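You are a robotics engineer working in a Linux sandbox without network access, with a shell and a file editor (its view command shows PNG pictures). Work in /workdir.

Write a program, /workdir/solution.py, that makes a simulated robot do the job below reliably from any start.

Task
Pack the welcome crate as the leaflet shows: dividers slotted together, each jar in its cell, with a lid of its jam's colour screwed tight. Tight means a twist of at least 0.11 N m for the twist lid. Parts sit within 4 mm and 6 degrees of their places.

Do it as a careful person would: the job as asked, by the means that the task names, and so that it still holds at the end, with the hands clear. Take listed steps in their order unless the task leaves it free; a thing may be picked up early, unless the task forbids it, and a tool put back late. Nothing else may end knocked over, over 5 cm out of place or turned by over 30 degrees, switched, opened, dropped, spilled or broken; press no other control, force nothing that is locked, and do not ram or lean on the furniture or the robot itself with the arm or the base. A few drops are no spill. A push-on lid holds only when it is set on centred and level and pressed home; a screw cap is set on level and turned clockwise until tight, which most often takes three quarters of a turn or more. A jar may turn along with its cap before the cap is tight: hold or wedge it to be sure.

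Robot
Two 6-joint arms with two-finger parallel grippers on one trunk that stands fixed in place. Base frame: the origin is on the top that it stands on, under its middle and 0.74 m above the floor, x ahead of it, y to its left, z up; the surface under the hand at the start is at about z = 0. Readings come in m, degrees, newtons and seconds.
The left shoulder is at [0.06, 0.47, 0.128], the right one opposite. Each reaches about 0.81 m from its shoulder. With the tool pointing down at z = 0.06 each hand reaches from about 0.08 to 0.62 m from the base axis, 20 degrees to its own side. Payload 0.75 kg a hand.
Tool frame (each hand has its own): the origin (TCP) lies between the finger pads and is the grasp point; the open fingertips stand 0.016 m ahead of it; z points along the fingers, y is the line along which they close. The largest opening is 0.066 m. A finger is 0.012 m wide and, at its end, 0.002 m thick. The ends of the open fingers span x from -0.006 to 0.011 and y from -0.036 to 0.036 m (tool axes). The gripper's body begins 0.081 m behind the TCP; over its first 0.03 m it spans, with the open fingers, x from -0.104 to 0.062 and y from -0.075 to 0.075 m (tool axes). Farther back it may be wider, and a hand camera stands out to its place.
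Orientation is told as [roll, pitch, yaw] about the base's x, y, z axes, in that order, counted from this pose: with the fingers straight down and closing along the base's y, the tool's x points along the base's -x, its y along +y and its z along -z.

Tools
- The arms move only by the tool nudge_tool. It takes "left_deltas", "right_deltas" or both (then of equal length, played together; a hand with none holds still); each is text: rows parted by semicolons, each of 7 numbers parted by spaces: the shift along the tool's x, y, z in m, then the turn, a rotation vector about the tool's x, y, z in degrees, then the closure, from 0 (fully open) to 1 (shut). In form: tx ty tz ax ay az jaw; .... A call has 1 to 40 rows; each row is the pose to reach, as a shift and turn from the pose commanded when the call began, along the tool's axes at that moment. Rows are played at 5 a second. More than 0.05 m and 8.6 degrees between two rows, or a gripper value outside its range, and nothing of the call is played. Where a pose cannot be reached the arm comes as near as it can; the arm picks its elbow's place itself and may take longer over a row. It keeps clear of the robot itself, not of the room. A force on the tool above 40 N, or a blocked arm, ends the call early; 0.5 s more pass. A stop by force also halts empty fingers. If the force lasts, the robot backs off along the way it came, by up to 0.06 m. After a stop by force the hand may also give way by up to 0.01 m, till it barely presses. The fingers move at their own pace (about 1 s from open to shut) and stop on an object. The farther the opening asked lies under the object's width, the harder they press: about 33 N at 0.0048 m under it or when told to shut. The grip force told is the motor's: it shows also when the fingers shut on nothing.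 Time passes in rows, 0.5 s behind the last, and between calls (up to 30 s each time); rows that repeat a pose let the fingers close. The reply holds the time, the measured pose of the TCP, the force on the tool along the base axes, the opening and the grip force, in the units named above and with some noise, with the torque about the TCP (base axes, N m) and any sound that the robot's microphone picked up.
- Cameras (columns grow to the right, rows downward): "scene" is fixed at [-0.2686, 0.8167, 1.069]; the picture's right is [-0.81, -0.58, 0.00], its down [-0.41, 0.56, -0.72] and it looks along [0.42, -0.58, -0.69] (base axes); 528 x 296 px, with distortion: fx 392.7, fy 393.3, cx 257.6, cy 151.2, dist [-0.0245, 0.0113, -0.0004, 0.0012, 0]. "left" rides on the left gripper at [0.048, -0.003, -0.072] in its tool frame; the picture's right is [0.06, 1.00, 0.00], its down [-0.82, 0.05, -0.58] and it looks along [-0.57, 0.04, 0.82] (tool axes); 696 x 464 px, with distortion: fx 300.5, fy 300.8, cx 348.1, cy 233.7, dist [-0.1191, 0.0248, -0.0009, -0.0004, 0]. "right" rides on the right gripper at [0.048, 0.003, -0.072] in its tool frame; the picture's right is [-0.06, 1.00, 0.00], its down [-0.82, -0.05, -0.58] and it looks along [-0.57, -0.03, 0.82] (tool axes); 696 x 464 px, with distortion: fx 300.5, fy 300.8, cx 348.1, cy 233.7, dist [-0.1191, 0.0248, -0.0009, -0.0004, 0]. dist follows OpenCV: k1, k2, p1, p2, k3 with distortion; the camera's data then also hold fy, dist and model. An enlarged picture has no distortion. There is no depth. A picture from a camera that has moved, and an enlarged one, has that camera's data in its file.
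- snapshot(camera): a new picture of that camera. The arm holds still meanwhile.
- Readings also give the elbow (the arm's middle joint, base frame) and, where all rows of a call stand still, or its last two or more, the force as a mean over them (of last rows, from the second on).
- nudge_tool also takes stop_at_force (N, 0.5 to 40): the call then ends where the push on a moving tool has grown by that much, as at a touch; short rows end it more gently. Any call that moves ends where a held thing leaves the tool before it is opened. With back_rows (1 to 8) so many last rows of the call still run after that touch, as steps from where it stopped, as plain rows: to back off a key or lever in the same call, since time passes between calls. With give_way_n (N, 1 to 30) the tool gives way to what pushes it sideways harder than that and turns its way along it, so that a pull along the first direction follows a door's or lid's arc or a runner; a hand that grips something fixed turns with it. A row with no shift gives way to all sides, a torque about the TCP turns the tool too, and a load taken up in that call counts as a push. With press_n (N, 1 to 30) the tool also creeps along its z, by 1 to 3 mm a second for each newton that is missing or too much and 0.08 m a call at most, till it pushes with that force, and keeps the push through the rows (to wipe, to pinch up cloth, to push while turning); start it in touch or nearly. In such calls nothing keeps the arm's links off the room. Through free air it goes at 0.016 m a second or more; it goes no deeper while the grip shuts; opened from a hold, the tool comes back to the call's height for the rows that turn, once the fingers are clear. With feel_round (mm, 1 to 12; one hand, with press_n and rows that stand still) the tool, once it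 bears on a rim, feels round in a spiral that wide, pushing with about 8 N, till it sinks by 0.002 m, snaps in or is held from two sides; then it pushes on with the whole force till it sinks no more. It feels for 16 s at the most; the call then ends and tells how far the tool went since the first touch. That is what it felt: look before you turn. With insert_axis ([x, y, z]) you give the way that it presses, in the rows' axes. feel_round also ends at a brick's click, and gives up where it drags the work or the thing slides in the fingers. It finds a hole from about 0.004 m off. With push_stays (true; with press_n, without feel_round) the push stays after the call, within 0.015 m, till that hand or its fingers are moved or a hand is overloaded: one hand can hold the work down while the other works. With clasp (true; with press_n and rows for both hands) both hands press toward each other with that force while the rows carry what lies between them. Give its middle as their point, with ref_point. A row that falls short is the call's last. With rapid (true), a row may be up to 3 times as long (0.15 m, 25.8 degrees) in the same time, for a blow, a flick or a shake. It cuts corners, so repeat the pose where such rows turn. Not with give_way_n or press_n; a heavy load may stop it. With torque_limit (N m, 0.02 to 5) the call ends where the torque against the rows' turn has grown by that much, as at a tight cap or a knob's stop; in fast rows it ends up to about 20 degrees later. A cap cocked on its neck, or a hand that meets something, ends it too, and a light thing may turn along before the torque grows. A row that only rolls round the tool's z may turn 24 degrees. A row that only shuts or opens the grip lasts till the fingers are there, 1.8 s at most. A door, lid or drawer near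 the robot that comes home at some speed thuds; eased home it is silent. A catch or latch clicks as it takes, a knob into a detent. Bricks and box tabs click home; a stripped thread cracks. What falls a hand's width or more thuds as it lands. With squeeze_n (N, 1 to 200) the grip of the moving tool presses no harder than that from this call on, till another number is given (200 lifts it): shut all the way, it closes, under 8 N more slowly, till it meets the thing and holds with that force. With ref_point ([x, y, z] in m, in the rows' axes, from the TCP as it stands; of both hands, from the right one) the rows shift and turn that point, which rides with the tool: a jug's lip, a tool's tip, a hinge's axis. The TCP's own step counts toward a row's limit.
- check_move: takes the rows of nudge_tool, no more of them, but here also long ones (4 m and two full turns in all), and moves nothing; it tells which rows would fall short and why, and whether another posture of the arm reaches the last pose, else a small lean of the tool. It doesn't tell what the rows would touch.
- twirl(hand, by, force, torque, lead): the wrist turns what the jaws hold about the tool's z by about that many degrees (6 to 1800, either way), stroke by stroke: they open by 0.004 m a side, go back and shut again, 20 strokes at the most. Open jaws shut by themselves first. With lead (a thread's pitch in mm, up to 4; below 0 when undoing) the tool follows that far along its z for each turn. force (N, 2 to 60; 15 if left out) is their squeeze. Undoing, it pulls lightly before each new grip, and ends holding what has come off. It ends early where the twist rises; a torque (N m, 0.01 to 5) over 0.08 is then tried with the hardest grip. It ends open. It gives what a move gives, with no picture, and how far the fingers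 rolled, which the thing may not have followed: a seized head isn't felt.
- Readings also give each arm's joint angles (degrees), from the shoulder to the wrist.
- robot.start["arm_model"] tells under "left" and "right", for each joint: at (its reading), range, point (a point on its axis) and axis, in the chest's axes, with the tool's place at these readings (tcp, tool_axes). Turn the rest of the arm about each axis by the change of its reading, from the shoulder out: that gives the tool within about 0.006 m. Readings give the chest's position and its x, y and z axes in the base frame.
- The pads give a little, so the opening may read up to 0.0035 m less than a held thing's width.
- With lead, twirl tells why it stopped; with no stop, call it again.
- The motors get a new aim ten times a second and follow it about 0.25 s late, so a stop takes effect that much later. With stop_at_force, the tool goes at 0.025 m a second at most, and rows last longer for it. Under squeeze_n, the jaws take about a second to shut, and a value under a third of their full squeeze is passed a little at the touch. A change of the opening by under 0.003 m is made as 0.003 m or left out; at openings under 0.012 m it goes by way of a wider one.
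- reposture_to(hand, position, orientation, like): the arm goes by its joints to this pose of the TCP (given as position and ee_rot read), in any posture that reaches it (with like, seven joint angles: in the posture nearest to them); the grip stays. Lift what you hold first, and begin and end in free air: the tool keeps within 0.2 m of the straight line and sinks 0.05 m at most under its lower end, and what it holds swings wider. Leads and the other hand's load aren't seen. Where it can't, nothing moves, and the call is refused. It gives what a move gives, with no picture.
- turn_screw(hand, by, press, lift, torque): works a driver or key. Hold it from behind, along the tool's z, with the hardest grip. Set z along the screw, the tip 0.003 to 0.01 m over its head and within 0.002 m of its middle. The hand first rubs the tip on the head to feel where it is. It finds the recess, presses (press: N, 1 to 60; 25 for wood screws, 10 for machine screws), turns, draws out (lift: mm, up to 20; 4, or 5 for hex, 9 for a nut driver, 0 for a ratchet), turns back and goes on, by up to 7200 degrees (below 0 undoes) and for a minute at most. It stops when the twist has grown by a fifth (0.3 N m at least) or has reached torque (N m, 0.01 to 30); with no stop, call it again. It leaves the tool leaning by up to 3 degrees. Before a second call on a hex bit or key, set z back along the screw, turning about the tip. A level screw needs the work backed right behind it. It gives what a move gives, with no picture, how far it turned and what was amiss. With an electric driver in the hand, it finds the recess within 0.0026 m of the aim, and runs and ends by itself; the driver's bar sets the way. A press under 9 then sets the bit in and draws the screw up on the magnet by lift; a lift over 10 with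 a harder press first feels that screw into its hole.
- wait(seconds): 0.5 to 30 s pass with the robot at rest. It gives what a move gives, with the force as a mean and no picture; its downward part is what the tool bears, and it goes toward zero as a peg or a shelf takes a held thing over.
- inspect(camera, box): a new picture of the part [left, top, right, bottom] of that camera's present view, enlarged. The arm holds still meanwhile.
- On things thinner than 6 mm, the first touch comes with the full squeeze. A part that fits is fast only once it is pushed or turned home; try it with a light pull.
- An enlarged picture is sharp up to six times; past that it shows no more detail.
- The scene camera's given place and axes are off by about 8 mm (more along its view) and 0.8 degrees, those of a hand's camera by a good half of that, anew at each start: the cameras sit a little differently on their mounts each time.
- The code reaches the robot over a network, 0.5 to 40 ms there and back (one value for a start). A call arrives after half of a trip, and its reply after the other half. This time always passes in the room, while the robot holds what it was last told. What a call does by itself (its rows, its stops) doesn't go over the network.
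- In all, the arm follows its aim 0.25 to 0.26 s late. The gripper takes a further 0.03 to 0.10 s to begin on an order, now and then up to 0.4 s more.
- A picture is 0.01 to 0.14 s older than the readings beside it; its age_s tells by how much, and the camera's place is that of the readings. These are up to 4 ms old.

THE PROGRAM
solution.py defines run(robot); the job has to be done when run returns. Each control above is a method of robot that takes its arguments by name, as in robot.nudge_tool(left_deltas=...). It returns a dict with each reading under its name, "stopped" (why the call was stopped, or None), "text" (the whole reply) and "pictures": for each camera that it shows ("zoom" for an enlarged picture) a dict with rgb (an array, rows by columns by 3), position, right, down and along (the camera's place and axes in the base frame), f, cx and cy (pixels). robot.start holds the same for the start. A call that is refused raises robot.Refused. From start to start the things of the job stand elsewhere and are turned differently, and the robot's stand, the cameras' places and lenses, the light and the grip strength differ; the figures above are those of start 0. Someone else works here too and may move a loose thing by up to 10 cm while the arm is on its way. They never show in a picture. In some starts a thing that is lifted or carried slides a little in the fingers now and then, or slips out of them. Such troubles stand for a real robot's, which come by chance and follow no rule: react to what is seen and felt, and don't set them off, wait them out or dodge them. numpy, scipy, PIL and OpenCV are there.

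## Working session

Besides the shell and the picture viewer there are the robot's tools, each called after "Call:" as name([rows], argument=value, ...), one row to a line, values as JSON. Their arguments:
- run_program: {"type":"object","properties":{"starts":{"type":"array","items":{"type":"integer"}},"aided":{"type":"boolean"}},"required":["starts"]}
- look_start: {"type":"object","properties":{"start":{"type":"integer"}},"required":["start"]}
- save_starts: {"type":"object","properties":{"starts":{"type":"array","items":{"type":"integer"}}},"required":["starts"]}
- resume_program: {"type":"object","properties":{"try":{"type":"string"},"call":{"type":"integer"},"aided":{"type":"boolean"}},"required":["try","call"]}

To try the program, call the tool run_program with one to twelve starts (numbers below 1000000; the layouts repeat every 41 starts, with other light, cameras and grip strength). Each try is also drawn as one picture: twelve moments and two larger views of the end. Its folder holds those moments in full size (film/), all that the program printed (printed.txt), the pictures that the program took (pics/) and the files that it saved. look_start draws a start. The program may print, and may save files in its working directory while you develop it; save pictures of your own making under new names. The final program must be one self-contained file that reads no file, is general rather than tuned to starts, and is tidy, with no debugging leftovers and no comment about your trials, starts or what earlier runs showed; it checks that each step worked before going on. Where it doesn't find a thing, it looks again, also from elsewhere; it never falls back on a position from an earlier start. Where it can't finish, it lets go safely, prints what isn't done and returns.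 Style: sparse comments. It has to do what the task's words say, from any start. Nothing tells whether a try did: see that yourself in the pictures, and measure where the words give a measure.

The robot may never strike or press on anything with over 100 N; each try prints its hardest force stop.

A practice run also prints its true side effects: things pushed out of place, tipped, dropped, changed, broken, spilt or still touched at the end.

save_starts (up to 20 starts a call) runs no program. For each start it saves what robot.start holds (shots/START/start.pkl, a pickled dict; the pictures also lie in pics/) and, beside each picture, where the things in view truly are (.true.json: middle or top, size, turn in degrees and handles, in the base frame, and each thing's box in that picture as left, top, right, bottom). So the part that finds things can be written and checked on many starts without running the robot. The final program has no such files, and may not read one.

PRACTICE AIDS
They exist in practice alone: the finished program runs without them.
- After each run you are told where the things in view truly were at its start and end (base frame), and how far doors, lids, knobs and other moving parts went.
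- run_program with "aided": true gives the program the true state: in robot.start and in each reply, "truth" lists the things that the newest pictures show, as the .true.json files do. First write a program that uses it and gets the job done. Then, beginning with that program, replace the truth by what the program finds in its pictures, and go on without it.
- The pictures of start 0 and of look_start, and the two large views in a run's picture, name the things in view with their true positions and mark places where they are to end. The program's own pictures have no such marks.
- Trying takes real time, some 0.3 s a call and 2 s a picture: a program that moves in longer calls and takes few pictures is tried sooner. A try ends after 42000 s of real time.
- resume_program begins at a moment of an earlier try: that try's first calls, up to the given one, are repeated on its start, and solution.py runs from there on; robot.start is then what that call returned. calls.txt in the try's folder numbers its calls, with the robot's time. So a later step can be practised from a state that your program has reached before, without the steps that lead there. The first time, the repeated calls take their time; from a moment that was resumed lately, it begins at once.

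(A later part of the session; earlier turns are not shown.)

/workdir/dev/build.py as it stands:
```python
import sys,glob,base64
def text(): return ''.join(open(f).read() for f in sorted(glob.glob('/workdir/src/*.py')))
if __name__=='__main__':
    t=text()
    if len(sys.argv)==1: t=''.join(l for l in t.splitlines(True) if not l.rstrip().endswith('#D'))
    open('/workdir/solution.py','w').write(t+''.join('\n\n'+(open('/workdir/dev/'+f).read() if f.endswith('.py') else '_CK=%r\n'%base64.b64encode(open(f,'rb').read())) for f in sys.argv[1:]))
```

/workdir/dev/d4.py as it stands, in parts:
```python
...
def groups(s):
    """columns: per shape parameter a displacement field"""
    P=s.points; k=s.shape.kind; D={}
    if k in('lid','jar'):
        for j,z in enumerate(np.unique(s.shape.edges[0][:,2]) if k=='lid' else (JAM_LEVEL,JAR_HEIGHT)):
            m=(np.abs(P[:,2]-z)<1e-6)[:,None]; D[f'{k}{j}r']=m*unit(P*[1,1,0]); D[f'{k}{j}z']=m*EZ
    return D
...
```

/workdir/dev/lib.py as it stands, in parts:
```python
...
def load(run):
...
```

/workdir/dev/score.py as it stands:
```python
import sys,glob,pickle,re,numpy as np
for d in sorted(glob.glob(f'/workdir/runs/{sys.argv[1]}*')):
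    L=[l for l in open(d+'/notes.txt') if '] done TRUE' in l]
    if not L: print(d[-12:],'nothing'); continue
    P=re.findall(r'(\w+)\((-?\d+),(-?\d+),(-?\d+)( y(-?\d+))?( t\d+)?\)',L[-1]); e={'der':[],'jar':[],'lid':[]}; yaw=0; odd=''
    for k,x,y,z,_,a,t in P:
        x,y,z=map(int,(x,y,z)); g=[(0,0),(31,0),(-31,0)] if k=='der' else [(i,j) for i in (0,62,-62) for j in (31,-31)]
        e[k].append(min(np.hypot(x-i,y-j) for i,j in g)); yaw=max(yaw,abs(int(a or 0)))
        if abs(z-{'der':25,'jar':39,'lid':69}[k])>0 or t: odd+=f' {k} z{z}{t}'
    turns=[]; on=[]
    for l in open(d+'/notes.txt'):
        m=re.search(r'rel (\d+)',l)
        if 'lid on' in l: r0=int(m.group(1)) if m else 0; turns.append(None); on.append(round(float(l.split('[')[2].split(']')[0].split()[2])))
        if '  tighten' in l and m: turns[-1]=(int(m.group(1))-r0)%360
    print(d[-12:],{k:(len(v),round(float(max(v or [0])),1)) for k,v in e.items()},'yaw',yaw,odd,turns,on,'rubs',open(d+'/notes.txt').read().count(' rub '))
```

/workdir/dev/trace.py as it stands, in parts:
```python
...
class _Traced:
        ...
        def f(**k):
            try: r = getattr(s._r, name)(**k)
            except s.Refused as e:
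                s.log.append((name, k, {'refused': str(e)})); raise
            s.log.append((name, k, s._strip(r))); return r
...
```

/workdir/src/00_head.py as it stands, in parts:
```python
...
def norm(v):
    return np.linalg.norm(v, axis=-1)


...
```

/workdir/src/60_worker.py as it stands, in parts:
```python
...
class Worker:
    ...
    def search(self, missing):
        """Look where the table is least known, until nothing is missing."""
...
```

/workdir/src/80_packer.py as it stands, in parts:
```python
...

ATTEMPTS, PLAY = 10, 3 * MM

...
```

```bash
cd /workdir && python - <<'E'
import pickle,numpy as np
log=pickle.load(open('runs/038_start31/log.pkl','rb'))
T=[r['truth'] for n,a,r in log if n=='snapshot']
for tr in (T[0],T[-1]):
    print([ (j['yaw']-min((l for l in tr if 'lid' in l['name']),key=lambda l:np.linalg.norm(np.subtract(l['centre'],j['centre'])))['yaw'])%360 for j in tr if 'jar' in j['name']])
E
sed -i 's/ATTEMPTS, PLAY = 10, 3 \* MM/ATTEMPTS, PLAY = 10, 2.6 * MM/' src/80_packer.py; python dev/build.py trace.py; grep -n "lid on\|  run \|tighten\|top" runs/034_start79/notes.txt | grep -v "=====\|divider" | sed 's/twist \([-0-9.]*\).*TRUE/\1/' | cut -c1-100 | awk '/lid on/{n++} n==5||n==4' | head -50
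```

```text
[90.0, 218.0, 350.0, 290.0, 266.0, 288.0]
[89.0, 218.0, 350.0, 289.0, 266.0, 288.0]
340:[731] lid on [ 0.62  0.99 -0.02] TRUE lid [ 0.  0. 33.] t1 jar y-4 rel 6
341:[732]   run 42 0.078 lid [ 0.  0. 33.] t0 jar y-5 rel 47
342:[733]   run 84 0.099 lid [ 0.  0. 32.] t0 jar y-5 rel 88
343:[734]   run 126 0.088 lid [ 0.  0. 32.] t0 jar y-6 rel 130
344:[735]   run 168 0.118 lid [ 0.  0. 31.] t0 jar y-8 rel 169
345:[736]   run 210 0.041 lid [ 0.  0. 31.] t0 jar y-9 rel 211
346:[737]   run 252 0.102 lid [ 0.  1. 31.] t0 jar y-11 rel 251
348:[745] top [-0.88 -1.03  0.37] Fz 25.4 w 37.0
349:[746]   tighten 260 0.113 lid [ 0.  0. 30.] t0 jar y-11 rel 258
350:[747]   tighten 268 0.111 lid [ 0.  0. 30.] t0 jar y-12 rel 265
351:[748]   tighten 276 0.140 lid [ 0.  0. 30.] t0 jar y-15 rel 270
352:[749]   tighten 284 0.145 lid [ 0.  0. 30.] t0 jar y-18 rel 275
353:[750]   tighten 292 0.122 lid [ 0.  0. 30.] t0 jar y-25 rel 276
354:[751]   tighten 300 0.213 lid [ 0.  0. 30.] t0 jar y-33 rel 275
372:[784] lid on [0.86 0.74 0.14] TRUE lid [ 0.  1. 33.] t0 jar y104 rel 354
373:[785]   run 42 0.083 lid [ 0.  0. 33.] t0 jar y103 rel 35
374:[786]   run 84 0.105 lid [ 0. -1. 32.] t0 jar y103 rel 77
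375:[787]   run 126 0.081 lid [ 0.  0. 32.] t0 jar y102 rel 118
376:[788]   run 168 0.068 lid [ 0.  0. 31.] t0 jar y102 rel 160
377:[789]   run 210 0.104 lid [ 0.  0. 31.] t0 jar y101 rel 200
378:[790]   run 252 0.137 lid [ 0.  0. 30.] t0 jar y101 rel 242
380:[801] top [-0.78 -0.09  0.41] Fz 29.2 w 37.6
381:[802]   tighten 260 0.107 lid [ 0.  0. 30.] t0 jar y100 rel 249
382:[803]   tighten 268 0.154 lid [ 0.  0. 30.] t0 jar y98 rel 255
383:[804]   tighten 276 0.144 lid [ 0.  0. 30.] t0 jar y97 rel 262
384:[805]   tighten 284 0.165 lid [ 0.  0. 30.] t0 jar y91 rel 264
385:[806]   tighten 292 0.187 lid [ 0.  0. 30.] t0 jar y83 rel 264
386:[807]   tighten 300 0.155 lid [ 0.  0. 30.] t0 jar y75 rel 264
```

```bash
cd /workdir && python dev/score.py 034_start79; python dev/score.py 032_start9; for r in 034_start79 032_start9; do grep -n "lid on\|  run \|tighten\|top\|TROUB\|rests" runs/$r/notes.txt | grep -v "=====\|divider" | sed 's/twist \([-0-9.]*\).*TRUE/\1/' | cut -c1-100 > /tmp/$r.txt; done; grep -c "lid on" /tmp/034_start79.txt
```

```text
/034_start79 {'der': (3, 1.0), 'jar': (6, 2.2), 'lid': (6, 2.2)} yaw 1  [269, 271, 351, 269, 270, 270] [0, 1, 0, 0, 0, 0] rubs 0
s/032_start9 {'der': (3, 1.4), 'jar': (6, 4.5), 'lid': (6, 4.5)} yaw 5  [270, 171, 266, 264, 270, 270] [0, -8, -2, -1, 0, 0] rubs 0
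6
```

```bash
cd /workdir && awk '/lid on/{n++} n==3' /tmp/034_start79.txt; awk '/lid on/{n++} n==2' /tmp/032_start9.txt
```

```text
299:[667] lid on [ 0.72  0.43 -0.  ] TRUE lid [ 0.  0. 34.] t4 jar y171 rel 110
300:[668]   run 42 0.129 lid [ 0.  0. 34.] t4 jar y171 rel 151
301:[669]   run 84 0.081 lid [ 1. -1. 33.] t2 jar y171 rel 193
302:[670]   run 126 0.031 lid [ 0.  0. 33.] t0 jar y168 rel 233
303:[671]   run 168 0.063 lid [ 0.  0. 32.] t0 jar y167 rel 273
304:[672]   run 210 0.097 lid [ 0.  0. 32.] t0 jar y167 rel 315
305:[673]   run 252 0.071 lid [ 0.  0. 31.] t0 jar y167 rel 357
307:[682] top [-0.1   0.51  1.47] Fz 19.6 w 37.0
308:[683]   tighten 260 -0.076 lid [ 0. -1. 31.] t0 jar y167 rel 6
309:[684]   tighten 268 -0.008 lid [ 0.  0. 31.] t0 jar y166 rel 12
310:[685]   tighten 276 0.001 lid [ 0.  0. 31.] t0 jar y166 rel 20
311:[686]   tighten 284 0.029 lid [-1.  0. 31.] t0 jar y166 rel 28
312:[687]   tighten 292 0.008 lid [-1.  0. 31.] t0 jar y166 rel 36
313:[688]   tighten 300 -0.003 lid [-1.  0. 31.] t0 jar y166 rel 44
314:[689]   tighten 308 -0.020 lid [-1.  0. 31.] t0 jar y166 rel 52
315:[690]   tighten 316 -0.035 lid [ 0.  0. 31.] t0 jar y166 rel 60
316:[691]   tighten 324 0.002 lid [ 0.  0. 31.] t0 jar y166 rel 68
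317:[692]   tighten 332 0.012 lid [ 0.  0. 30.] t0 jar y166 rel 76
318:[693]   tighten 340 0.039 lid [ 0.  0. 30.] t0 jar y165 rel 83
319:[694]   tighten 348 0.061 lid [ 0.  0. 30.] t0 jar y165 rel 91
320:[695]   tighten 356 0.153 lid [ 0.  0. 30.] t0 jar y164 rel 98
321:[696]   tighten 364 0.195 lid [ 0.  0. 30.] t0 jar y160 rel 101
322:[697]   tighten 372 0.212 lid [ 0.  0. 30.] t0 jar y152 rel 101
268:[631] lid on [-1.72  1.18 -7.5 ] TRUE lid [ 0.  0. 33.] t0 jar y-64 rel 30
269:[631] rests -7.504341608540146
270:[633]   run 42 0.164 lid [ 0.  0. 33.] t0 jar y-99 rel 44
271:[634]   run 84 0.163 lid [ 0.  0. 33.] t0 jar y-126 rel 59
272:[635]   run 126 0.205 lid [ 0.  0. 33.] t0 jar y-168 rel 59
273:[636]   run 168 0.202 lid [ 0.  0. 33.] t0 jar y150 rel 60
274:[637]   run 210 0.225 lid [ 0.  0. 33.] t0 jar y108 rel 59
275:[638]   run 252 0.202 lid [ 0.  0. 33.] t0 jar y66 rel 59
277:[642] CUT ['stopped in row 5 (left hand): the held thing left the tool; the commanded pose is no
278:[648] top [0.41 0.72 3.2 ] Fz 28.6 w 37.0
279:[649]   tighten 260 -0.006 lid [ 0. -1. 33.] t2 jar y80 rel 285
280:[650]   tighten 268 0.023 lid [-1. -1. 33.] t1 jar y79 rel 287
281:[651]   tighten 276 0.033 lid [-1. -1. 33.] t1 jar y79 rel 290
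282:[652]   tighten 284 -0.038 lid [ 0.  0. 33.] t1 jar y79 rel 303
283:[653]   tighten 292 0.026 lid [ 0.  0. 33.] t1 jar y79 rel 311
284:[654]   tighten 300 -0.010 lid [ 0.  0. 33.] t1 jar y79 rel 319
285:[655]   tighten 308 -0.022 lid [-1.  0. 33.] t1 jar y79 rel 328
286:[656]   tighten 316 -0.018 lid [-1.  0. 33.] t1 jar y80 rel 338
287:[657]   tighten 324 0.002 lid [-1.  1. 33.] t2 jar y80 rel 346
288:[658]   tighten 332 -0.016 lid [-1.  0. 33.] t2 jar y80 rel 354
289:[659]   tighten 340 -0.017 lid [-1.  0. 33.] t2 jar y80 rel 2
290:[660]   tighten 348 0.011 lid [ 0.  1. 33.] t1 jar y81 rel 11
291:[661]   tighten 356 -0.009 lid [ 0.  1. 33.] t1 jar y81 rel 19
292:[662]   tighten 364 0.002 lid [ 0.  0. 32.] t1 jar y81 rel 27
293:[663]   tighten 372 0.019 lid [ 0.  0. 32.] t1 jar y81 rel 35
294:[664]   tighten 380 0.026 lid [ 0.  0. 32.] t1 jar y81 rel 43
295:[665]   tighten 388 0.022 lid [ 0.  0. 32.] t1 jar y81 rel 52
296:[666]   tighten 396 0.025 lid [ 0.  0. 32.] t1 jar y81 rel 60
297:[667] CUT ['stopped in row 3 (left hand): the force on the tool passed its limit at 40 N (the re
298:[677] top [-0.1   0.42  1.73] Fz 19.8 w 37.0
299:[678]   tighten 404 0.019 lid [ 0.  0. 32.] t0 jar y81 rel 73
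300:[679]   tighten 412 -0.025 lid [ 0.  0. 32.] t0 jar y81 rel 82
301:[680]   tighten 420 -0.002 lid [ 0.  0. 31.] t0 jar y81 rel 89
302:[681]   tighten 428 -0.008 lid [ 0.  0. 31.] t0 jar y80 rel 97
303:[682]   tighten 436 0.026 lid [ 0.  0. 31.] t0 jar y80 rel 105
304:[683]   tighten 444 0.021 lid [ 0.  0. 31.] t0 jar y80 rel 113
305:[684]   tighten 452 -0.020 lid [ 1.  0. 31.] t0 jar y80 rel 121
306:[685]   tighten 460 0.030 lid [ 0.  0. 31.] t0 jar y80 rel 129
307:[686]   tighten 468 0.024 lid [ 0.  0. 31.] t0 jar y80 rel 136
308:[687]   tighten 476 -0.015 lid [ 1.  0. 31.] t0 jar y79 rel 144
309:[688]   tighten 484 0.019 lid [ 0.  0. 31.] t0 jar y79 rel 151
310:[689]   tighten 492 0.041 lid [ 0.  0. 31.] t0 jar y79 rel 159
311:[690]   tighten 500 -0.017 lid [ 1.  0. 31.] t0 jar y78 rel 167
312:[691]   tighten 508 0.010 lid [ 0. -1. 31.] t0 jar y78 rel 174
313:[692]   tighten 516 0.054 lid [ 0. -1. 31.] t0 jar y77 rel 180
314:[693]   tighten 524 0.024 lid [ 0. -1. 30.] t0 jar y76 rel 184
315:[694]   tighten 532 0.033 lid [ 0. -1. 30.] t0 jar y75 rel 186
316:[695]   tighten 540 0.022 lid [ 0.  0. 30.] t0 jar y74 rel 186
317:[696]   tighten 548 0.001 lid [ 1.  0. 30.] t0 jar y73 rel 188
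318:[697]   tighten 556 0.055 lid [ 0.  0. 30.] t0 jar y72 rel 189
319:[698]   tighten 564 0.062 lid [ 0.  0. 30.] t0 jar y71 rel 189
320:[699]   tighten 572 0.091 lid [ 0.  0. 30.] t0 jar y71 rel 190
321:[700]   tighten 580 0.087 lid [ 0.  0. 30.] t0 jar y70 rel 190
322:[701]   tighten 588 0.026 lid [ 0.  0. 30.] t0 jar y70 rel 191
323:[702]   tighten 596 0.114 lid [ 0.  0. 30.] t0 jar y69 rel 194
324:[710] top [-0.61  0.82  0.16] Fz 20.6 w 37.0
325:[711]   tighten 604 0.081 lid [ 0.  0. 30.] t0 jar y68 rel 194
326:[712]   tighten 612 0.103 lid [ 0.  0. 30.] t0 jar y68 rel 195
327:[713]   tighten 620 0.136 lid [ 0.  0. 30.] t0 jar y67 rel 195
328:[714]   tighten 628 0.131 lid [ 0.  0. 30.] t0 jar y66 rel 196
329:[715]   tighten 636 0.147 lid [ 0.  0. 30.] t0 jar y66 rel 202
330:[716]   tighten 644 0.113 lid [ 0.  0. 30.] t0 jar y65 rel 202
331:[717]   tighten 652 0.133 lid [ 0.  0. 30.] t0 jar y64 rel 201
332:[718]   tighten 660 0.135 lid [ 0.  0. 30.] t0 jar y63 rel 201
```

```bash
cd /workdir && cat > dev/s2.py <<'E'
import sys,glob,re,numpy as np
A=[]
for d in sorted(sum((glob.glob(f'/workdir/runs/{r}*') for r in sys.argv[1:]),[])):
    lids=[]
    for l in open(d+'/notes.txt'):
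        m=re.search(r'jar y(-?\d+) rel (\d+)',l)
        if 'lid on' in l: lids.append([int(m.group(2)) if m else 0,[]])
        if '  tighten' in l and m:
            t=float(re.search(r'twist (\S+)',l).group(1)); fz,f=re.search(r'Fz (\S+) (\S+)',l).groups()
            lids[-1][1].append((t,(int(m.group(2))-lids[-1][0])%360,int(m.group(1)),float(fz),int(f)))
    for r0,S in lids:
        if not S: continue
        A.append(S[-1][1])
        if S[-1][1]<268: print(d[-11:],' '.join('%.2f/%d/j%d/F%.0f,%d'%s for s in S[-5:]))
print(np.unique(A,return_counts=True))
E
python dev/s2.py 032 033 034 026
```

```text
032_start27 0.17/258/j126/F29,12 0.16/263/j125/F25,12 0.21/265/j125/F22,12
032_start27 0.17/255/j-36/F26,12 0.19/261/j-37/F29,12 0.20/267/j-37/F29,12
/032_start9 0.13/166/j66/F30,13 0.15/172/j66/F32,13 0.11/172/j65/F24,13 0.13/171/j64/F30,15 0.14/171/j63/F30,15
/032_start9 0.13/260/j-124/F25,12 0.14/265/j-124/F28,12 0.20/265/j-125/F27,12 0.19/265/j-126/F27,12 0.15/266/j-127/F24,12
/032_start9 0.08/263/j141/F20,16 0.13/264/j141/F26,16 0.09/263/j140/F22,16 0.11/264/j140/F24,16 0.17/264/j139/F26,16
034_start43 0.12/262/j69/F20,16 0.14/263/j68/F20,16 0.10/263/j68/F29,16 0.13/264/j67/F23,16 0.13/265/j66/F20,16
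034_start71 0.10/263/j-140/F14,16 0.10/263/j-141/F18,16 0.15/264/j-141/F30,16 0.12/266/j-142/F20,16 0.11/266/j-142/F23,16
(array([171, 264, 265, 266, 267, 269, 270, 271, 351]), array([  1,   1,   2,   2,   1,  32, 114,  46,   1]))
```

```bash
cd /workdir && cat > dev/s3.py <<'E'
import sys,glob,re,numpy as np
B={}
for d in sorted(sum((glob.glob(f'/workdir/runs/{r}*') for r in sys.argv[1:]),[])):
    for l in open(d+'/notes.txt'):
        m=re.search(r'jar y(-?\d+) rel (\d+)',l)
        if 'lid on' in l: r0=int(m.group(2)) if m else 0
        if '  tighten' in l and m:
            B.setdefault((int(m.group(2))-r0)%360//2*2,[]).append(float(re.search(r'twist (\S+)',l).group(1)))
lo=[x for k in B if k<238 for x in B[k]]; print('below',len(lo),np.mean(lo))
print(' '.join('%d:%.3f(%d)'%(k,np.mean(B[k]),len(B[k])) for k in sorted(B) if 238<=k<274))
E
python dev/s3.py 032 033 034 026
```

```text
below 136 0.01666176470588235
238:0.004(2) 240:-0.015(2) 242:0.030(6) 244:0.017(6) 246:0.029(4) 248:0.040(9) 250:0.065(18) 252:0.068(28) 254:0.088(52) 256:0.089(96) 258:0.099(57) 260:0.124(46) 262:0.123(100) 264:0.135(110) 266:0.145(50) 268:0.174(135) 270:0.193(417) 272:-0.038(1)
```

Call:
run_program(starts=[46,559,554,519,503,552,523,534,502,555,558,535], aided=true)

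```text
start 46: the program ran to its end; ended at 2550 s after 1164 calls; force stops 0; side effects: none; picture: runs/039_start46/film.png
truly, at the start (base frame, m): welcome crate middle [0.383, 0.032, 0.023], turned 169.0 degrees; long divider middle [0.49, -0.339, 0.027], turned -97.0 degrees; short divider middle [0.45, -0.334, 0.027], turned -97.0 degrees; short divider middle [0.411, -0.329, 0.027], turned -97.0 degrees; small damson jam jar middle [0.442, 0.168, 0.033], turned 149.0 degrees; small damson jam jar middle [0.287, 0.418, 0.033], turned 43.0 degrees; small gooseberry jam jar middle [0.214, 0.075, 0.033], turned 65.0 degrees; small gooseberry jam jar middle [0.229, 0.175, 0.033], turned 40.0 degrees; small marmalade jar middle [0.323, 0.291, 0.033], turned 60.0 degrees; small marmalade jar middle [0.058, 0.244, 0.033], turned -30.0 degrees; twist lid middle [0.237, -0.437, 0.006], turned -140.0 degrees; twist lid middle [0.263, -0.107, 0.006], turned -47.0 degrees; twist lid middle [0.112, -0.064, 0.006], turned -36.0 degrees; twist lid middle [0.461, -0.19, 0.006], turned -81.0 degrees; twist lid middle [0.28, -0.206, 0.006], turned 74.0 degrees; twist lid middle [0.317, -0.316, 0.006], turned -23.0 degrees
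truly, at the end (base frame, m): welcome crate middle [0.274, 0.011, 0.023], turned 155.0 degrees; long divider middle [0.274, 0.011, 0.025], turned 155.0 degrees; short divider middle [0.246, 0.024, 0.025], turned -115.0 degrees; short divider middle [0.301, -0.002, 0.025], turned -115.0 degrees; small damson jam jar middle [0.467, 0.166, 0.026], turned 119.0 degrees; small damson jam jar middle [0.287, 0.418, 0.033], turned 43.0 degrees; small gooseberry jam jar middle [0.428, 0.276, 0.033], turned 95.0 degrees; small gooseberry jam jar middle [0.229, 0.175, 0.033], turned 40.0 degrees; small marmalade jar middle [0.323, 0.291, 0.033], turned 60.0 degrees; small marmalade jar middle [0.058, 0.244, 0.033], turned -30.0 degrees; twist lid middle [0.237, -0.437, 0.006], turned -140.0 degrees; twist lid middle [0.263, -0.107, 0.006], turned -47.0 degrees; twist lid middle [0.112, -0.064, 0.006], turned -36.0 degrees; twist lid middle [0.461, -0.19, 0.006], turned -81.0 degrees; twist lid middle [0.28, -0.206, 0.006], turned 74.0 degrees; twist lid middle [0.317, -0.316, 0.006], turned -23.0 degrees
damson jar: it slipped out of the fingers
damson jar: not found: damson jar
damson jar: not found: damson jar
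damson jar: not found: damson jar
damson jar: not found: damson jar
damson jar: not found: damson jar
damson jar: not found: damson jar
damson jar: not found: damson jar
damson jar: not found: damson jar
damson jar: not found: damson jar
Not done: damson jar, damson jar, gooseberry jar, gooseberry jar, marmalade jar, marmalade jar, damson lid, damson lid, gooseberry lid, gooseberry lid, marmalade lid, marmalade lid, centring the jars

start 559: the program ran to its end; ended at 1221 s after 886 calls; force stops 0; side effects: none; picture: runs/039_start559/film.png
truly, at the start (base frame, m): welcome crate middle [0.311, 0.048, 0.023], turned -88.0 degrees; long divider middle [0.501, -0.257, 0.027], turned -84.0 degrees; short divider middle [0.461, -0.261, 0.027], turned -84.0 degrees; short divider middle [0.422, -0.266, 0.027], turned -84.0 degrees; small damson jam jar middle [0.176, 0.044, 0.033], turned -151.0 degrees; small damson jam jar middle [0.378, 0.255, 0.033], turned -43.0 degrees; small gooseberry jam jar middle [0.473, 0.267, 0.033], turned -111.0 degrees; small gooseberry jam jar middle [0.494, 0.161, 0.033], turned 127.0 degrees; small marmalade jar middle [0.303, 0.44, 0.033], turned 50.0 degrees; small marmalade jar middle [0.09, 0.34, 0.033], turned -91.0 degrees; twist lid middle [0.333, -0.348, 0.006], turned -89.0 degrees; twist lid middle [0.301, -0.13, 0.006], turned 74.0 degrees; twist lid middle [0.579, -0.222, 0.006], turned 32.0 degrees; twist lid middle [0.18, -0.359, 0.006], turned 165.0 degrees; twist lid middle [0.444, -0.026, 0.006], turned 114.0 degrees; twist lid middle [0.425, -0.128, 0.006], turned 162.0 degrees
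truly, at the end (base frame, m): welcome crate middle [0.259, -0.045, 0.023], turned -118.0 degrees; long divider middle [0.258, -0.046, 0.025], turned -118.0 degrees; short divider middle [0.273, -0.018, 0.025], turned -29.0 degrees; short divider middle [0.244, -0.074, 0.025], turned -28.0 degrees; small damson jam jar middle [0.259, 0.023, 0.039], turned -161.0 degrees; small damson jam jar middle [0.314, -0.005, 0.039], turned -102.0 degrees; small gooseberry jam jar middle [0.286, -0.06, 0.039], turned -8.0 degrees; small gooseberry jam jar middle [0.23, -0.031, 0.039], turned 55.0 degrees; small marmalade jar middle [0.257, -0.115, 0.039], turned 171.0 degrees; small marmalade jar middle [0.2, -0.085, 0.039], turned 36.0 degrees; twist lid middle [0.314, -0.005, 0.069], turned 133.0 degrees; twist lid middle [0.259, 0.023, 0.069], turned -85.0 degrees; twist lid middle [0.23, -0.031, 0.069], turned -6.0 degrees; twist lid middle [0.286, -0.06, 0.069], turned 39.0 degrees; twist lid middle [0.257, -0.115, 0.069], turned -23.0 degrees; twist lid middle [0.2, -0.085, 0.069], turned 39.0 degrees
The crate is packed.

start 554: the program crashed; ended at 555 s after 354 calls; force stops 0; side effects: none; picture: runs/039_start554/film.png
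truly, at the start (base frame, m): welcome crate middle [0.197, -0.046, 0.023], turned -12.0 degrees; long divider middle [0.525, -0.284, 0.027], turned -64.0 degrees; short divider middle [0.489, -0.302, 0.027], turned -64.0 degrees; short divider middle [0.453, -0.32, 0.027], turned -64.0 degrees; small damson jam jar middle [0.216, 0.138, 0.033], turned 139.0 degrees; small damson jam jar middle [0.319, 0.105, 0.033], turned 1.0 degrees; small gooseberry jam jar middle [0.083, 0.268, 0.033], turned -68.0 degrees; small gooseberry jam jar middle [0.266, 0.468, 0.033], turned 31.0 degrees; small marmalade jar middle [0.088, 0.139, 0.033], turned -68.0 degrees; small marmalade jar middle [0.277, 0.311, 0.033], turned 74.0 degrees; twist lid middle [0.187, -0.278, 0.006], turned 101.0 degrees; twist lid middle [0.315, -0.356, 0.006], turned 94.0 degrees; twist lid middle [0.404, -0.142, 0.006], turned 122.0 degrees; twist lid middle [0.266, -0.205, 0.006], turned -126.0 degrees; twist lid middle [0.188, -0.386, 0.006], turned -168.0 degrees; twist lid middle [0.048, -0.314, 0.006], turned 131.0 degrees
truly, at the end (base frame, m): welcome crate middle [0.237, -0.054, 0.023], turned -12.0 degrees; long divider middle [0.236, -0.054, 0.025], turned -12.0 degrees; short divider middle [0.206, -0.047, 0.025], turned 78.0 degrees; short divider middle [0.145, -0.181, 0.019], turned 0.0 degrees; small damson jam jar middle [0.216, 0.138, 0.033], turned 139.0 degrees; small damson jam jar middle [0.319, 0.105, 0.033], turned 1.0 degrees; small gooseberry jam jar middle [0.083, 0.268, 0.033], turned -68.0 degrees; small gooseberry jam jar middle [0.266, 0.468, 0.033], turned 31.0 degrees; small marmalade jar middle [0.088, 0.139, 0.033], turned -68.0 degrees; small marmalade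 jar middle [0.277, 0.311, 0.033], turned 74.0 degrees; twist lid middle [0.187, -0.278, 0.006], turned 101.0 degrees; twist lid middle [0.315, -0.356, 0.006], turned 94.0 degrees; twist lid middle [0.404, -0.142, 0.006], turned 122.0 degrees; twist lid middle [0.266, -0.205, 0.006], turned -126.0 degrees; twist lid middle [0.188, -0.386, 0.006], turned -168.0 degrees; twist lid middle [0.048, -0.314, 0.006], turned 131.0 degrees
short divider: the divider did not go home
short divider: the divider did not go home
short divider: the divider did not go home
short divider: the divider did not go home
short divider: the right arm cannot get the divider to its place
short divider: the right arm cannot get the divider to its place
short divider: the right arm cannot get the divider to its place
short divider: the right arm cannot get the divider to its place
short divider: the right arm cannot get the divider to its place
short divider: the right arm cannot get the divider to its place
Traceback (most recent call last):
  File "solution.py", line 2402, in run
    try: _inner(_T)
         ~~~~~~^^^^
  File "solution.py", line 2341, in run
    packer.finish()
    ~~~~~~~~~~~~~^^
  File "solution.py", line 2334, in finish
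    self.attempt("parking", self.park, arm)
    ~~~~~~~~~~~~^^^^^^^^^^^^^^^^^^^^^^^^^^^
  File "solution.py", line 2302, in attempt
    step(*arguments)
    ~~~~^^^^^^^^^^^^
  File "solution.py", line 1308, in park
    self.go(arm, pose(T[:3, 3], rz(yaw_of(T @ pose(R=DOWN))) @ self.swing(arm) @ DOWN))
    ~~~~~~~^^^^^^^^^^^^^^^^^^^^^^^^^^^^^^^^^^^^^^^^^^^^^^^^^^^^^^^^^^^^^^^^^^^^^^^^^^^^
  File "solution.py", line 1300, in go
    if arm.follow(self.route(arm, goal)) and norm(difference(goal, arm.hand)[:3]) < 0.012:
                  ~~~~~~~~~~^^^^^^^^^^^
  File "solution.py", line 1270, in route
    needed = min(0.025, self.gap([first, last], points) - 2 * MM)
                        ~~~~~~~~^^^^^^^^^^^^^^^^^^^^^^^
  File "solution.py", line 1255, in gap
    return self.room.gaps(np.concatenate([apply(T, points) for T in poses]), ignore).min()
           ~~~~~~~~~~~~~~^^^^^^^^^^^^^^^^^^^^^^^^^^^^^^^^^^^^^^^^^^^^^^^^^^^^^^^^^^^
  File "solution.py", line 1204, in gaps
    and norm(np.clip(t.place[:2], low, high) - t.place[:2]) < t.shape.size + 0.08]
                                                              ^^^^^^^^^^^^
AttributeError: 'Divider' object has no attribute 'size'

start 519: the program ran to its end; ended at 2880 s after 2234 calls; force stops 0; side effects: none; picture: runs/039_start519/film.png
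truly, at the start (base frame, m): welcome crate middle [0.383, -0.029, 0.023], turned -29.0 degrees; long divider middle [0.48, -0.302, 0.027], turned -97.0 degrees; short divider middle [0.44, -0.297, 0.027], turned -97.0 degrees; short divider middle [0.401, -0.292, 0.027], turned -97.0 degrees; small damson jam jar middle [0.161, 0.096, 0.033], turned 155.0 degrees; small damson jam jar middle [0.407, 0.223, 0.033], turned 145.0 degrees; small gooseberry jam jar middle [0.542, 0.365, 0.033], turned -50.0 degrees; small gooseberry jam jar middle [0.349, 0.126, 0.033], turned 176.0 degrees; small marmalade jar middle [0.177, 0.34, 0.033], turned 155.0 degrees; small marmalade jar middle [0.245, 0.222, 0.033], turned 134.0 degrees; twist lid middle [0.099, -0.098, 0.006], turned -108.0 degrees; twist lid middle [0.394, -0.412, 0.006], turned 11.0 degrees; twist lid middle [0.21, -0.169, 0.006], turned 105.0 degrees; twist lid middle [0.312, -0.24, 0.006], turned 62.0 degrees; twist lid middle [0.214, -0.01, 0.006], turned 101.0 degrees; divider stand middle [0.44, -0.297, 0.01], turned -97.0 degrees
truly, at the end (base frame, m): welcome crate middle [0.323, -0.043, 0.023], turned -106.0 degrees; long divider middle [0.323, -0.043, 0.025], turned -106.0 degrees; short divider middle [0.315, -0.073, 0.025], turned 162.0 degrees; short divider middle [0.332, -0.014, 0.025], turned 161.0 degrees; small damson jam jar middle [0.335, -0.112, 0.039], turned 119.0 degrees; small damson jam jar middle [0.275, -0.093, 0.039], turned -46.0 degrees; small gooseberry jam jar middle [0.293, -0.034, 0.039], turned -118.0 degrees; small gooseberry jam jar middle [0.353, -0.052, 0.039], turned 1.0 degrees; small marmalade jar middle [0.31, 0.027, 0.039], turned 130.0 degrees; small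 marmalade jar middle [0.369, 0.009, 0.039], turned -139.0 degrees; twist lid middle [0.275, -0.093, 0.069], turned 88.0 degrees; twist lid middle [0.335, -0.112, 0.069], turned -83.0 degrees; twist lid middle [0.293, -0.034, 0.069], turned -40.0 degrees; twist lid middle [0.353, -0.052, 0.069], turned 94.0 degrees; twist lid middle [0.369, 0.009, 0.069], turned 27.0 degrees; twist lid middle [0.31, 0.027, 0.069], turned -90.0 degrees
tightening the lid: the lid would not go tight
tightening the lid: the lid would not go tight
tightening the lid: the lid would not go tight
tightening the lid: the lid would not go tight
tightening the lid: the lid would not go tight
tightening the lid: the lid would not go tight
The crate is packed.

start 503: the program ran to its end; ended at 1061 s after 757 calls; force stops 0; side effects: none; picture: runs/039_start503/film.png
truly, at the start (base frame, m): welcome crate middle [0.218, -0.164, 0.023], turned 41.0 degrees; long divider middle [0.465, -0.384, 0.027], turned -65.0 degrees; short divider middle [0.429, -0.401, 0.027], turned -65.0 degrees; short divider middle [0.393, -0.418, 0.027], turned -65.0 degrees; small damson jam jar middle [0.444, 0.115, 0.033], turned -66.0 degrees; small damson jam jar middle [0.192, 0.333, 0.033], turned 118.0 degrees; small gooseberry jam jar middle [0.367, 0.249, 0.033], turned 23.0 degrees; small gooseberry jam jar middle [0.207, 0.208, 0.033], turned -173.0 degrees; small marmalade jar middle [0.468, -0.078, 0.033], turned -141.0 degrees; small marmalade jar middle [0.356, 0.113, 0.033], turned 11.0 degrees; twist lid middle [0.209, -0.624, 0.006], turned 138.0 degrees; twist lid middle [0.283, -0.534, 0.006], turned 33.0 degrees; twist lid middle [0.577, -0.472, 0.006], turned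 -129.0 degrees; twist lid middle [0.034, -0.337, 0.006], turned -36.0 degrees; twist lid middle [0.314, -0.406, 0.006], turned 11.0 degrees; twist lid middle [0.39, -0.17, 0.006], turned -116.0 degrees
truly, at the end (base frame, m): welcome crate middle [0.247, -0.059, 0.023], turned 42.0 degrees; long divider middle [0.247, -0.059, 0.025], turned 42.0 degrees; short divider middle [0.27, -0.039, 0.025], turned 131.0 degrees; short divider middle [0.224, -0.08, 0.025], turned 131.0 degrees; small damson jam jar middle [0.313, -0.043, 0.039], turned 105.0 degrees; small damson jam jar middle [0.272, 0.005, 0.039], turned 86.0 degrees; small gooseberry jam jar middle [0.268, -0.083, 0.039], turned -173.0 degrees; small gooseberry jam jar middle [0.227, -0.036, 0.039], turned 155.0 degrees; small marmalade jar middle [0.221, -0.123, 0.039], turned -136.0 degrees; small marmalade jar middle [0.18, -0.075, 0.039], turned -35.0 degrees; twist lid middle [0.272, 0.005, 0.069], turned 98.0 degrees; twist lid middle [0.313, -0.043, 0.069], turned -51.0 degrees; twist lid middle [0.268, -0.083, 0.069], turned 128.0 degrees; twist lid middle [0.227, -0.036, 0.069], turned 136.0 degrees; twist lid middle [0.18, -0.075, 0.069], turned -94.0 degrees; twist lid middle [0.221, -0.123, 0.069], turned 106.0 degrees
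marmalade lid: the lid has been moved
The crate is packed.

start 552: the program ran to its end; ended at 1243 s after 906 calls; force stops 0; side effects: none; picture: runs/039_start552/film.png
truly, at the start (base frame, m): welcome crate middle [0.405, 0.021, 0.023], turned 109.0 degrees; long divider middle [0.419, -0.385, 0.027], turned -122.0 degrees; short divider middle [0.385, -0.364, 0.027], turned -122.0 degrees; short divider middle [0.351, -0.342, 0.027], turned -122.0 degrees; small damson jam jar middle [0.187, 0.146, 0.033], turned 30.0 degrees; small damson jam jar middle [0.275, 0.181, 0.033], turned 87.0 degrees; small gooseberry jam jar middle [0.438, 0.268, 0.033], turned -151.0 degrees; small gooseberry jam jar middle [0.421, 0.368, 0.033], turned 45.0 degrees; small marmalade jar middle [0.217, 0.343, 0.033], turned -95.0 degrees; small marmalade jar middle [0.356, 0.229, 0.033], turned -170.0 degrees; twist lid middle [0.108, 0.02, 0.006], turned -100.0 degrees; twist lid middle [0.195, -0.285, 0.006], turned -94.0 degrees; twist lid middle [0.185, -0.375, 0.006], turned -163.0 degrees; twist lid middle [0.38, -0.221, 0.006], turned 178.0 degrees; twist lid middle [0.273, -0.139, 0.006], turned -77.0 degrees; twist lid middle [0.634, -0.236, 0.006], turned 83.0 degrees
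truly, at the end (base frame, m): welcome crate middle [0.235, 0.008, 0.023], turned 109.0 degrees; long divider middle [0.235, 0.008, 0.025], turned -71.0 degrees; short divider middle [0.225, 0.037, 0.025], turned -161.0 degrees; short divider middle [0.245, -0.021, 0.025], turned -165.0 degrees; small damson jam jar middle [0.186, 0.054, 0.039], turned 5.0 degrees; small damson jam jar middle [0.245, 0.076, 0.039], turned 63.0 degrees; small gooseberry jam jar middle [0.266, 0.019, 0.039], turned 148.0 degrees; small gooseberry jam jar middle [0.206, -0.001, 0.039], turned -32.0 degrees; small marmalade jar middle [0.285, -0.04, 0.039], turned -148.0 degrees; small marmalade jar middle [0.228, -0.062, 0.039], turned 128.0 degrees; twist lid middle [0.245, 0.076, 0.069], turned 89.0 degrees; twist lid middle [0.186, 0.054, 0.069], turned 143.0 degrees; twist lid middle [0.266, 0.019, 0.069], turned 77.0 degrees; twist lid middle [0.206, -0.001, 0.069], turned 62.0 degrees; twist lid middle [0.285, -0.04, 0.069], turned 104.0 degrees; twist lid middle [0.228, -0.062, 0.069], turned -74.0 degrees
marmalade lid: the fingers missed the lid
The crate is packed.

start 523: the program ran to its end; ended at 1044 s after 772 calls; force stops 1, the hardest at 40 N; side effects: none; picture: runs/039_start523/film.png
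truly, at the start (base frame, m): welcome crate middle [0.337, -0.069, 0.023], turned -87.0 degrees; long divider middle [0.446, -0.338, 0.027], turned -95.0 degrees; short divider middle [0.406, -0.335, 0.027], turned -95.0 degrees; short divider middle [0.367, -0.331, 0.027], turned -95.0 degrees; small damson jam jar middle [0.081, 0.234, 0.033], turned 141.0 degrees; small damson jam jar middle [0.48, 0.114, 0.033], turned -33.0 degrees; small gooseberry jam jar middle [0.4, 0.454, 0.033], turned -162.0 degrees; small gooseberry jam jar middle [0.238, 0.122, 0.033], turned 144.0 degrees; small marmalade jar middle [0.366, 0.101, 0.033], turned -5.0 degrees; small marmalade jar middle [0.475, 0.024, 0.033], turned 54.0 degrees; twist lid middle [0.301, -0.36, 0.006], turned 169.0 degrees; twist lid middle [0.36, -0.226, 0.006], turned -105.0 degrees; twist lid middle [0.225, -0.375, 0.006], turned 95.0 degrees; twist lid middle [0.141, -0.037, 0.006], turned -14.0 degrees; twist lid middle [0.275, -0.217, 0.006], turned -88.0 degrees; twist lid middle [0.498, -0.187, 0.006], turned -133.0 degrees
truly, at the end (base frame, m): welcome crate middle [0.333, -0.07, 0.023], turned -87.0 degrees; long divider middle [0.333, -0.07, 0.025], turned -87.0 degrees; short divider middle [0.331, -0.039, 0.025], turned -176.0 degrees; short divider middle [0.335, -0.101, 0.025], turned -176.0 degrees; small damson jam jar middle [0.299, -0.01, 0.039], turned 131.0 degrees; small damson jam jar middle [0.36, -0.006, 0.039], turned -69.0 degrees; small gooseberry jam jar middle [0.301, -0.071, 0.039], turned -41.0 degrees; small gooseberry jam jar middle [0.364, -0.07, 0.039], turned 89.0 degrees; small marmalade jar middle [0.367, -0.131, 0.039], turned -29.0 degrees; small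 marmalade jar middle [0.307, -0.133, 0.039], turned 46.0 degrees; twist lid middle [0.36, -0.006, 0.069], turned 29.0 degrees; twist lid middle [0.299, -0.01, 0.069], turned 76.0 degrees; twist lid middle [0.301, -0.071, 0.069], turned -41.0 degrees; twist lid middle [0.364, -0.07, 0.069], turned 159.0 degrees; twist lid middle [0.307, -0.133, 0.069], turned 117.0 degrees; twist lid middle [0.367, -0.131, 0.069], turned 65.0 degrees
damson jar: the jar has been moved
The crate is packed.

start 534: the program ran to its end; ended at 1127 s after 814 calls; force stops 3, the hardest at 40 N; side effects: none; picture: runs/039_start534/film.png
truly, at the start (base frame, m): welcome crate middle [0.34, -0.01, 0.023], turned 104.0 degrees; long divider middle [0.478, -0.26, 0.027], turned -92.0 degrees; short divider middle [0.438, -0.259, 0.027], turned -92.0 degrees; short divider middle [0.398, -0.257, 0.027], turned -92.0 degrees; small damson jam jar middle [0.322, 0.244, 0.033], turned 90.0 degrees; small damson jam jar middle [0.175, 0.215, 0.033], turned 68.0 degrees; small gooseberry jam jar middle [0.345, 0.367, 0.033], turned -126.0 degrees; small gooseberry jam jar middle [0.196, 0.376, 0.033], turned 137.0 degrees; small marmalade jar middle [0.461, 0.263, 0.033], turned -121.0 degrees; small marmalade jar middle [0.529, 0.378, 0.033], turned 107.0 degrees; twist lid middle [0.198, -0.062, 0.006], turned 134.0 degrees; twist lid middle [0.045, -0.339, 0.006], turned -80.0 degrees; twist lid middle [0.351, -0.381, 0.006], turned -103.0 degrees; twist lid middle [0.129, 0.027, 0.006], turned -65.0 degrees; twist lid middle [0.248, -0.227, 0.006], turned -108.0 degrees; twist lid middle [0.044, -0.222, 0.006], turned -80.0 degrees
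truly, at the end (base frame, m): welcome crate middle [0.335, -0.012, 0.023], turned 104.0 degrees; long divider middle [0.336, -0.012, 0.025], turned -76.0 degrees; short divider middle [0.328, 0.019, 0.025], turned 13.0 degrees; short divider middle [0.343, -0.042, 0.025], turned -166.0 degrees; small damson jam jar middle [0.35, 0.057, 0.039], turned 64.0 degrees; small damson jam jar middle [0.293, 0.04, 0.039], turned 15.0 degrees; small gooseberry jam jar middle [0.304, -0.017, 0.039], turned 172.0 degrees; small gooseberry jam jar middle [0.368, -0.005, 0.039], turned 81.0 degrees; small marmalade jar middle [0.382, -0.066, 0.039], turned 178.0 degrees; small marmalade jar middle [0.322, -0.081, 0.039], turned 41.0 degrees; twist lid middle [0.35, 0.057, 0.069], turned 4.0 degrees; twist lid middle [0.293, 0.04, 0.069], turned 69.0 degrees; twist lid middle [0.304, -0.017, 0.069], turned 149.0 degrees; twist lid middle [0.368, -0.005, 0.069], turned 107.0 degrees; twist lid middle [0.382, -0.066, 0.069], turned 95.0 degrees; twist lid middle [0.322, -0.081, 0.069], turned 81.0 degrees
damson jar: the jar has been moved
damson jar: it slipped out of the fingers
The crate is packed.

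start 502: the program ran to its end; ended at 1188 s after 857 calls; force stops 0; side effects: none; picture: runs/039_start502/film.png
truly, at the start (base frame, m): welcome crate middle [0.136, 0.2, 0.023], turned 125.0 degrees; long divider middle [0.442, -0.149, 0.027], turned -97.0 degrees; short divider middle [0.402, -0.145, 0.027], turned -97.0 degrees; short divider middle [0.362, -0.14, 0.027], turned -97.0 degrees; small damson jam jar middle [0.256, 0.532, 0.033], turned 101.0 degrees; small damson jam jar middle [0.164, 0.582, 0.033], turned -77.0 degrees; small gooseberry jam jar middle [0.451, 0.434, 0.033], turned -34.0 degrees; small gooseberry jam jar middle [0.403, 0.292, 0.033], turned 92.0 degrees; small marmalade jar middle [0.32, 0.338, 0.033], turned -123.0 degrees; small marmalade jar middle [0.503, 0.268, 0.033], turned -179.0 degrees; twist lid middle [0.242, -0.026, 0.006], turned 63.0 degrees; twist lid middle [0.125, 0.03, 0.006], turned 14.0 degrees; twist lid middle [0.157, -0.068, 0.006], turned -174.0 degrees; twist lid middle [0.38, 0.077, 0.006], turned -42.0 degrees; twist lid middle [0.369, 0.208, 0.006], turned -48.0 degrees; twist lid middle [0.484, 0.057, 0.006], turned -118.0 degrees
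truly, at the end (base frame, m): welcome crate middle [0.194, 0.118, 0.023], turned 124.0 degrees; long divider middle [0.194, 0.118, 0.025], turned 124.0 degrees; short divider middle [0.177, 0.144, 0.025], turned -147.0 degrees; short divider middle [0.211, 0.093, 0.025], turned 34.0 degrees; small damson jam jar middle [0.184, 0.188, 0.039], turned -6.0 degrees; small damson jam jar middle [0.133, 0.154, 0.039], turned 137.0 degrees; small gooseberry jam jar middle [0.219, 0.135, 0.039], turned -104.0 degrees; small gooseberry jam jar middle [0.168, 0.102, 0.039], turned 22.0 degrees; small marmalade jar middle [0.253, 0.085, 0.039], turned 175.0 degrees; small marmalade jar middle [0.202, 0.051, 0.039], turned 118.0 degrees; twist lid middle [0.184, 0.188, 0.069], turned 64.0 degrees; twist lid middle [0.133, 0.154, 0.069], turned 133.0 degrees; twist lid middle [0.168, 0.102, 0.069], turned 51.0 degrees; twist lid middle [0.219, 0.135, 0.069], turned 168.0 degrees; twist lid middle [0.202, 0.051, 0.069], turned 129.0 degrees; twist lid middle [0.253, 0.085, 0.069], turned 80.0 degrees
long divider: the divider did not go home
The crate is packed.

start 555: the program ran to its end; ended at 456 s after 247 calls; force stops 0; side effects: none; picture: runs/039_start555/film.png
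truly, at the start (base frame, m): welcome crate middle [0.183, 0.023, 0.023], turned -49.0 degrees; long divider middle [0.524, -0.251, 0.027], turned -81.0 degrees; short divider middle [0.484, -0.258, 0.027], turned -81.0 degrees; short divider middle [0.445, -0.264, 0.027], turned -81.0 degrees; small damson jam jar middle [0.403, 0.112, 0.033], turned -146.0 degrees; small damson jam jar middle [0.526, 0.453, 0.033], turned -84.0 degrees; small gooseberry jam jar middle [0.492, 0.22, 0.033], turned -23.0 degrees; small gooseberry jam jar middle [0.176, 0.238, 0.033], turned 98.0 degrees; small marmalade jar middle [0.262, 0.247, 0.033], turned 114.0 degrees; small marmalade jar middle [0.432, 0.32, 0.033], turned -51.0 degrees; twist lid middle [0.038, -0.312, 0.006], turned 91.0 degrees; twist lid middle [0.044, -0.169, 0.006], turned -168.0 degrees; twist lid middle [0.168, -0.323, 0.006], turned 165.0 degrees; twist lid middle [0.308, -0.256, 0.006], turned -48.0 degrees; twist lid middle [0.203, -0.174, 0.006], turned 117.0 degrees; twist lid middle [0.416, -0.053, 0.006], turned 120.0 degrees
truly, at the end (base frame, m): welcome crate middle [0.254, -0.012, 0.023], turned -50.0 degrees; long divider middle [0.269, 0.001, 0.024], turned 130.0 degrees; short divider middle [0.485, -0.258, 0.027], turned -81.0 degrees; short divider middle [0.445, -0.264, 0.027], turned -81.0 degrees; small damson jam jar middle [0.403, 0.112, 0.033], turned -146.0 degrees; small damson jam jar middle [0.526, 0.453, 0.033], turned -84.0 degrees; small gooseberry jam jar middle [0.492, 0.22, 0.033], turned -23.0 degrees; small gooseberry jam jar middle [0.176, 0.238, 0.033], turned 98.0 degrees; small marmalade jar middle [0.262, 0.247, 0.033], turned 114.0 degrees; small marmalade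 jar middle [0.432, 0.32, 0.033], turned -51.0 degrees; twist lid middle [0.038, -0.312, 0.006], turned 91.0 degrees; twist lid middle [0.044, -0.169, 0.006], turned -168.0 degrees; twist lid middle [0.168, -0.323, 0.006], turned 165.0 degrees; twist lid middle [0.308, -0.256, 0.006], turned -48.0 degrees; twist lid middle [0.203, -0.174, 0.006], turned 117.0 degrees; twist lid middle [0.416, -0.053, 0.006], turned 120.0 degrees
long divider: the divider did not go home
long divider: the divider did not go home
long divider: the divider did not go home
long divider: it slipped out of the fingers
long divider: a divider has been dropped
long divider: a divider has been dropped
long divider: a divider has been dropped
long divider: a divider has been dropped
long divider: a divider has been dropped
long divider: a divider has been dropped
Not done: long divider, short divider, short divider, damson jar, damson jar, gooseberry jar, gooseberry jar, marmalade jar, marmalade jar, damson lid, damson lid, gooseberry lid, gooseberry lid, marmalade lid, marmalade lid, centring the jars

start 558: the program ran to its end; ended at 1228 s after 916 calls; force stops 5, the hardest at 40 N; side effects: none; picture: runs/039_start558/film.png
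truly, at the start (base frame, m): welcome crate middle [0.323, 0.046, 0.023], turned -169.0 degrees; long divider middle [0.522, -0.258, 0.027], turned -102.0 degrees; short divider middle [0.483, -0.25, 0.027], turned -102.0 degrees; short divider middle [0.444, -0.241, 0.027], turned -102.0 degrees; small damson jam jar middle [0.248, 0.192, 0.033], turned -40.0 degrees; small damson jam jar middle [-0.035, 0.311, 0.033], turned -180.0 degrees; small gooseberry jam jar middle [-0.003, 0.23, 0.033], turned -120.0 degrees; small gooseberry jam jar middle [0.336, 0.277, 0.033], turned -88.0 degrees; small marmalade jar middle [0.344, 0.185, 0.033], turned -12.0 degrees; small marmalade jar middle [0.15, 0.078, 0.033], turned -17.0 degrees; twist lid middle [0.151, -0.091, 0.006], turned -99.0 degrees; twist lid middle [0.111, -0.202, 0.006], turned -65.0 degrees; twist lid middle [0.304, -0.224, 0.006], turned 83.0 degrees; twist lid middle [0.169, -0.304, 0.006], turned 69.0 degrees; twist lid middle [0.228, -0.175, 0.006], turned 65.0 degrees; twist lid middle [0.089, 0.18, 0.006], turned 126.0 degrees
truly, at the end (base frame, m): welcome crate middle [0.283, -0.021, 0.023], turned -170.0 degrees; long divider middle [0.283, -0.021, 0.025], turned 10.0 degrees; short divider middle [0.313, -0.015, 0.025], turned -76.0 degrees; short divider middle [0.252, -0.027, 0.025], turned -80.0 degrees; small damson jam jar middle [0.336, 0.021, 0.039], turned -60.0 degrees; small damson jam jar middle [0.349, -0.04, 0.039], turned 19.0 degrees; small gooseberry jam jar middle [0.278, 0.009, 0.039], turned -88.0 degrees; small gooseberry jam jar middle [0.289, -0.052, 0.039], turned -25.0 degrees; small marmalade jar middle [0.227, -0.061, 0.039], turned -53.0 degrees; small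 marmalade jar middle [0.217, -0.002, 0.039], turned -34.0 degrees; twist lid middle [0.336, 0.021, 0.069], turned 143.0 degrees; twist lid middle [0.349, -0.04, 0.069], turned 120.0 degrees; twist lid middle [0.289, -0.052, 0.069], turned -52.0 degrees; twist lid middle [0.278, 0.009, 0.069], turned -81.0 degrees; twist lid middle [0.227, -0.061, 0.069], turned -70.0 degrees; twist lid middle [0.217, -0.002, 0.069], turned -9.0 degrees
The crate is packed.

start 535: the program ran to its end; ended at 1202 s after 898 calls; force stops 1, the hardest at 40 N; side effects: none; picture: runs/039_start535/film.png
truly, at the start (base frame, m): welcome crate middle [0.387, -0.037, 0.023], turned -72.0 degrees; long divider middle [0.518, -0.492, 0.027], turned -97.0 degrees; short divider middle [0.479, -0.487, 0.027], turned -97.0 degrees; short divider middle [0.439, -0.482, 0.027], turned -97.0 degrees; small damson jam jar middle [0.243, 0.012, 0.033], turned -8.0 degrees; small damson jam jar middle [0.08, -0.078, 0.033], turned 113.0 degrees; small gooseberry jam jar middle [0.305, 0.221, 0.033], turned -172.0 degrees; small gooseberry jam jar middle [0.091, 0.197, 0.033], turned -155.0 degrees; small marmalade jar middle [0.464, 0.309, 0.033], turned -139.0 degrees; small marmalade jar middle [0.204, 0.099, 0.033], turned -13.0 degrees; twist lid middle [0.221, -0.481, 0.006], turned -132.0 degrees; twist lid middle [0.163, -0.296, 0.006], turned 49.0 degrees; twist lid middle [0.246, -0.247, 0.006], turned 170.0 degrees; twist lid middle [0.233, -0.375, 0.006], turned -87.0 degrees; twist lid middle [0.302, -0.323, 0.006], turned -96.0 degrees; twist lid middle [0.471, -0.203, 0.006], turned 51.0 degrees
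truly, at the end (base frame, m): welcome crate middle [0.385, -0.038, 0.023], turned -72.0 degrees; long divider middle [0.385, -0.038, 0.025], turned -72.0 degrees; short divider middle [0.394, -0.068, 0.025], turned -163.0 degrees; short divider middle [0.375, -0.008, 0.025], turned 17.0 degrees; small damson jam jar middle [0.375, -0.108, 0.039], turned -33.0 degrees; small damson jam jar middle [0.436, -0.087, 0.039], turned 50.0 degrees; small gooseberry jam jar middle [0.355, -0.049, 0.039], turned -12.0 degrees; small gooseberry jam jar middle [0.415, -0.029, 0.039], turned 55.0 degrees; small marmalade jar middle [0.334, 0.01, 0.039], turned 165.0 degrees; small marmalade jar middle [0.396, 0.032, 0.039], turned -13.0 degrees; twist lid middle [0.375, -0.108, 0.069], turned 136.0 degrees; twist lid middle [0.436, -0.087, 0.069], turned -123.0 degrees; twist lid middle [0.415, -0.029, 0.069], turned 4.0 degrees; twist lid middle [0.355, -0.049, 0.069], turned 141.0 degrees; twist lid middle [0.396, 0.032, 0.069], turned 160.0 degrees; twist lid middle [0.334, 0.01, 0.069], turned -85.0 degrees
The crate is packed.
```

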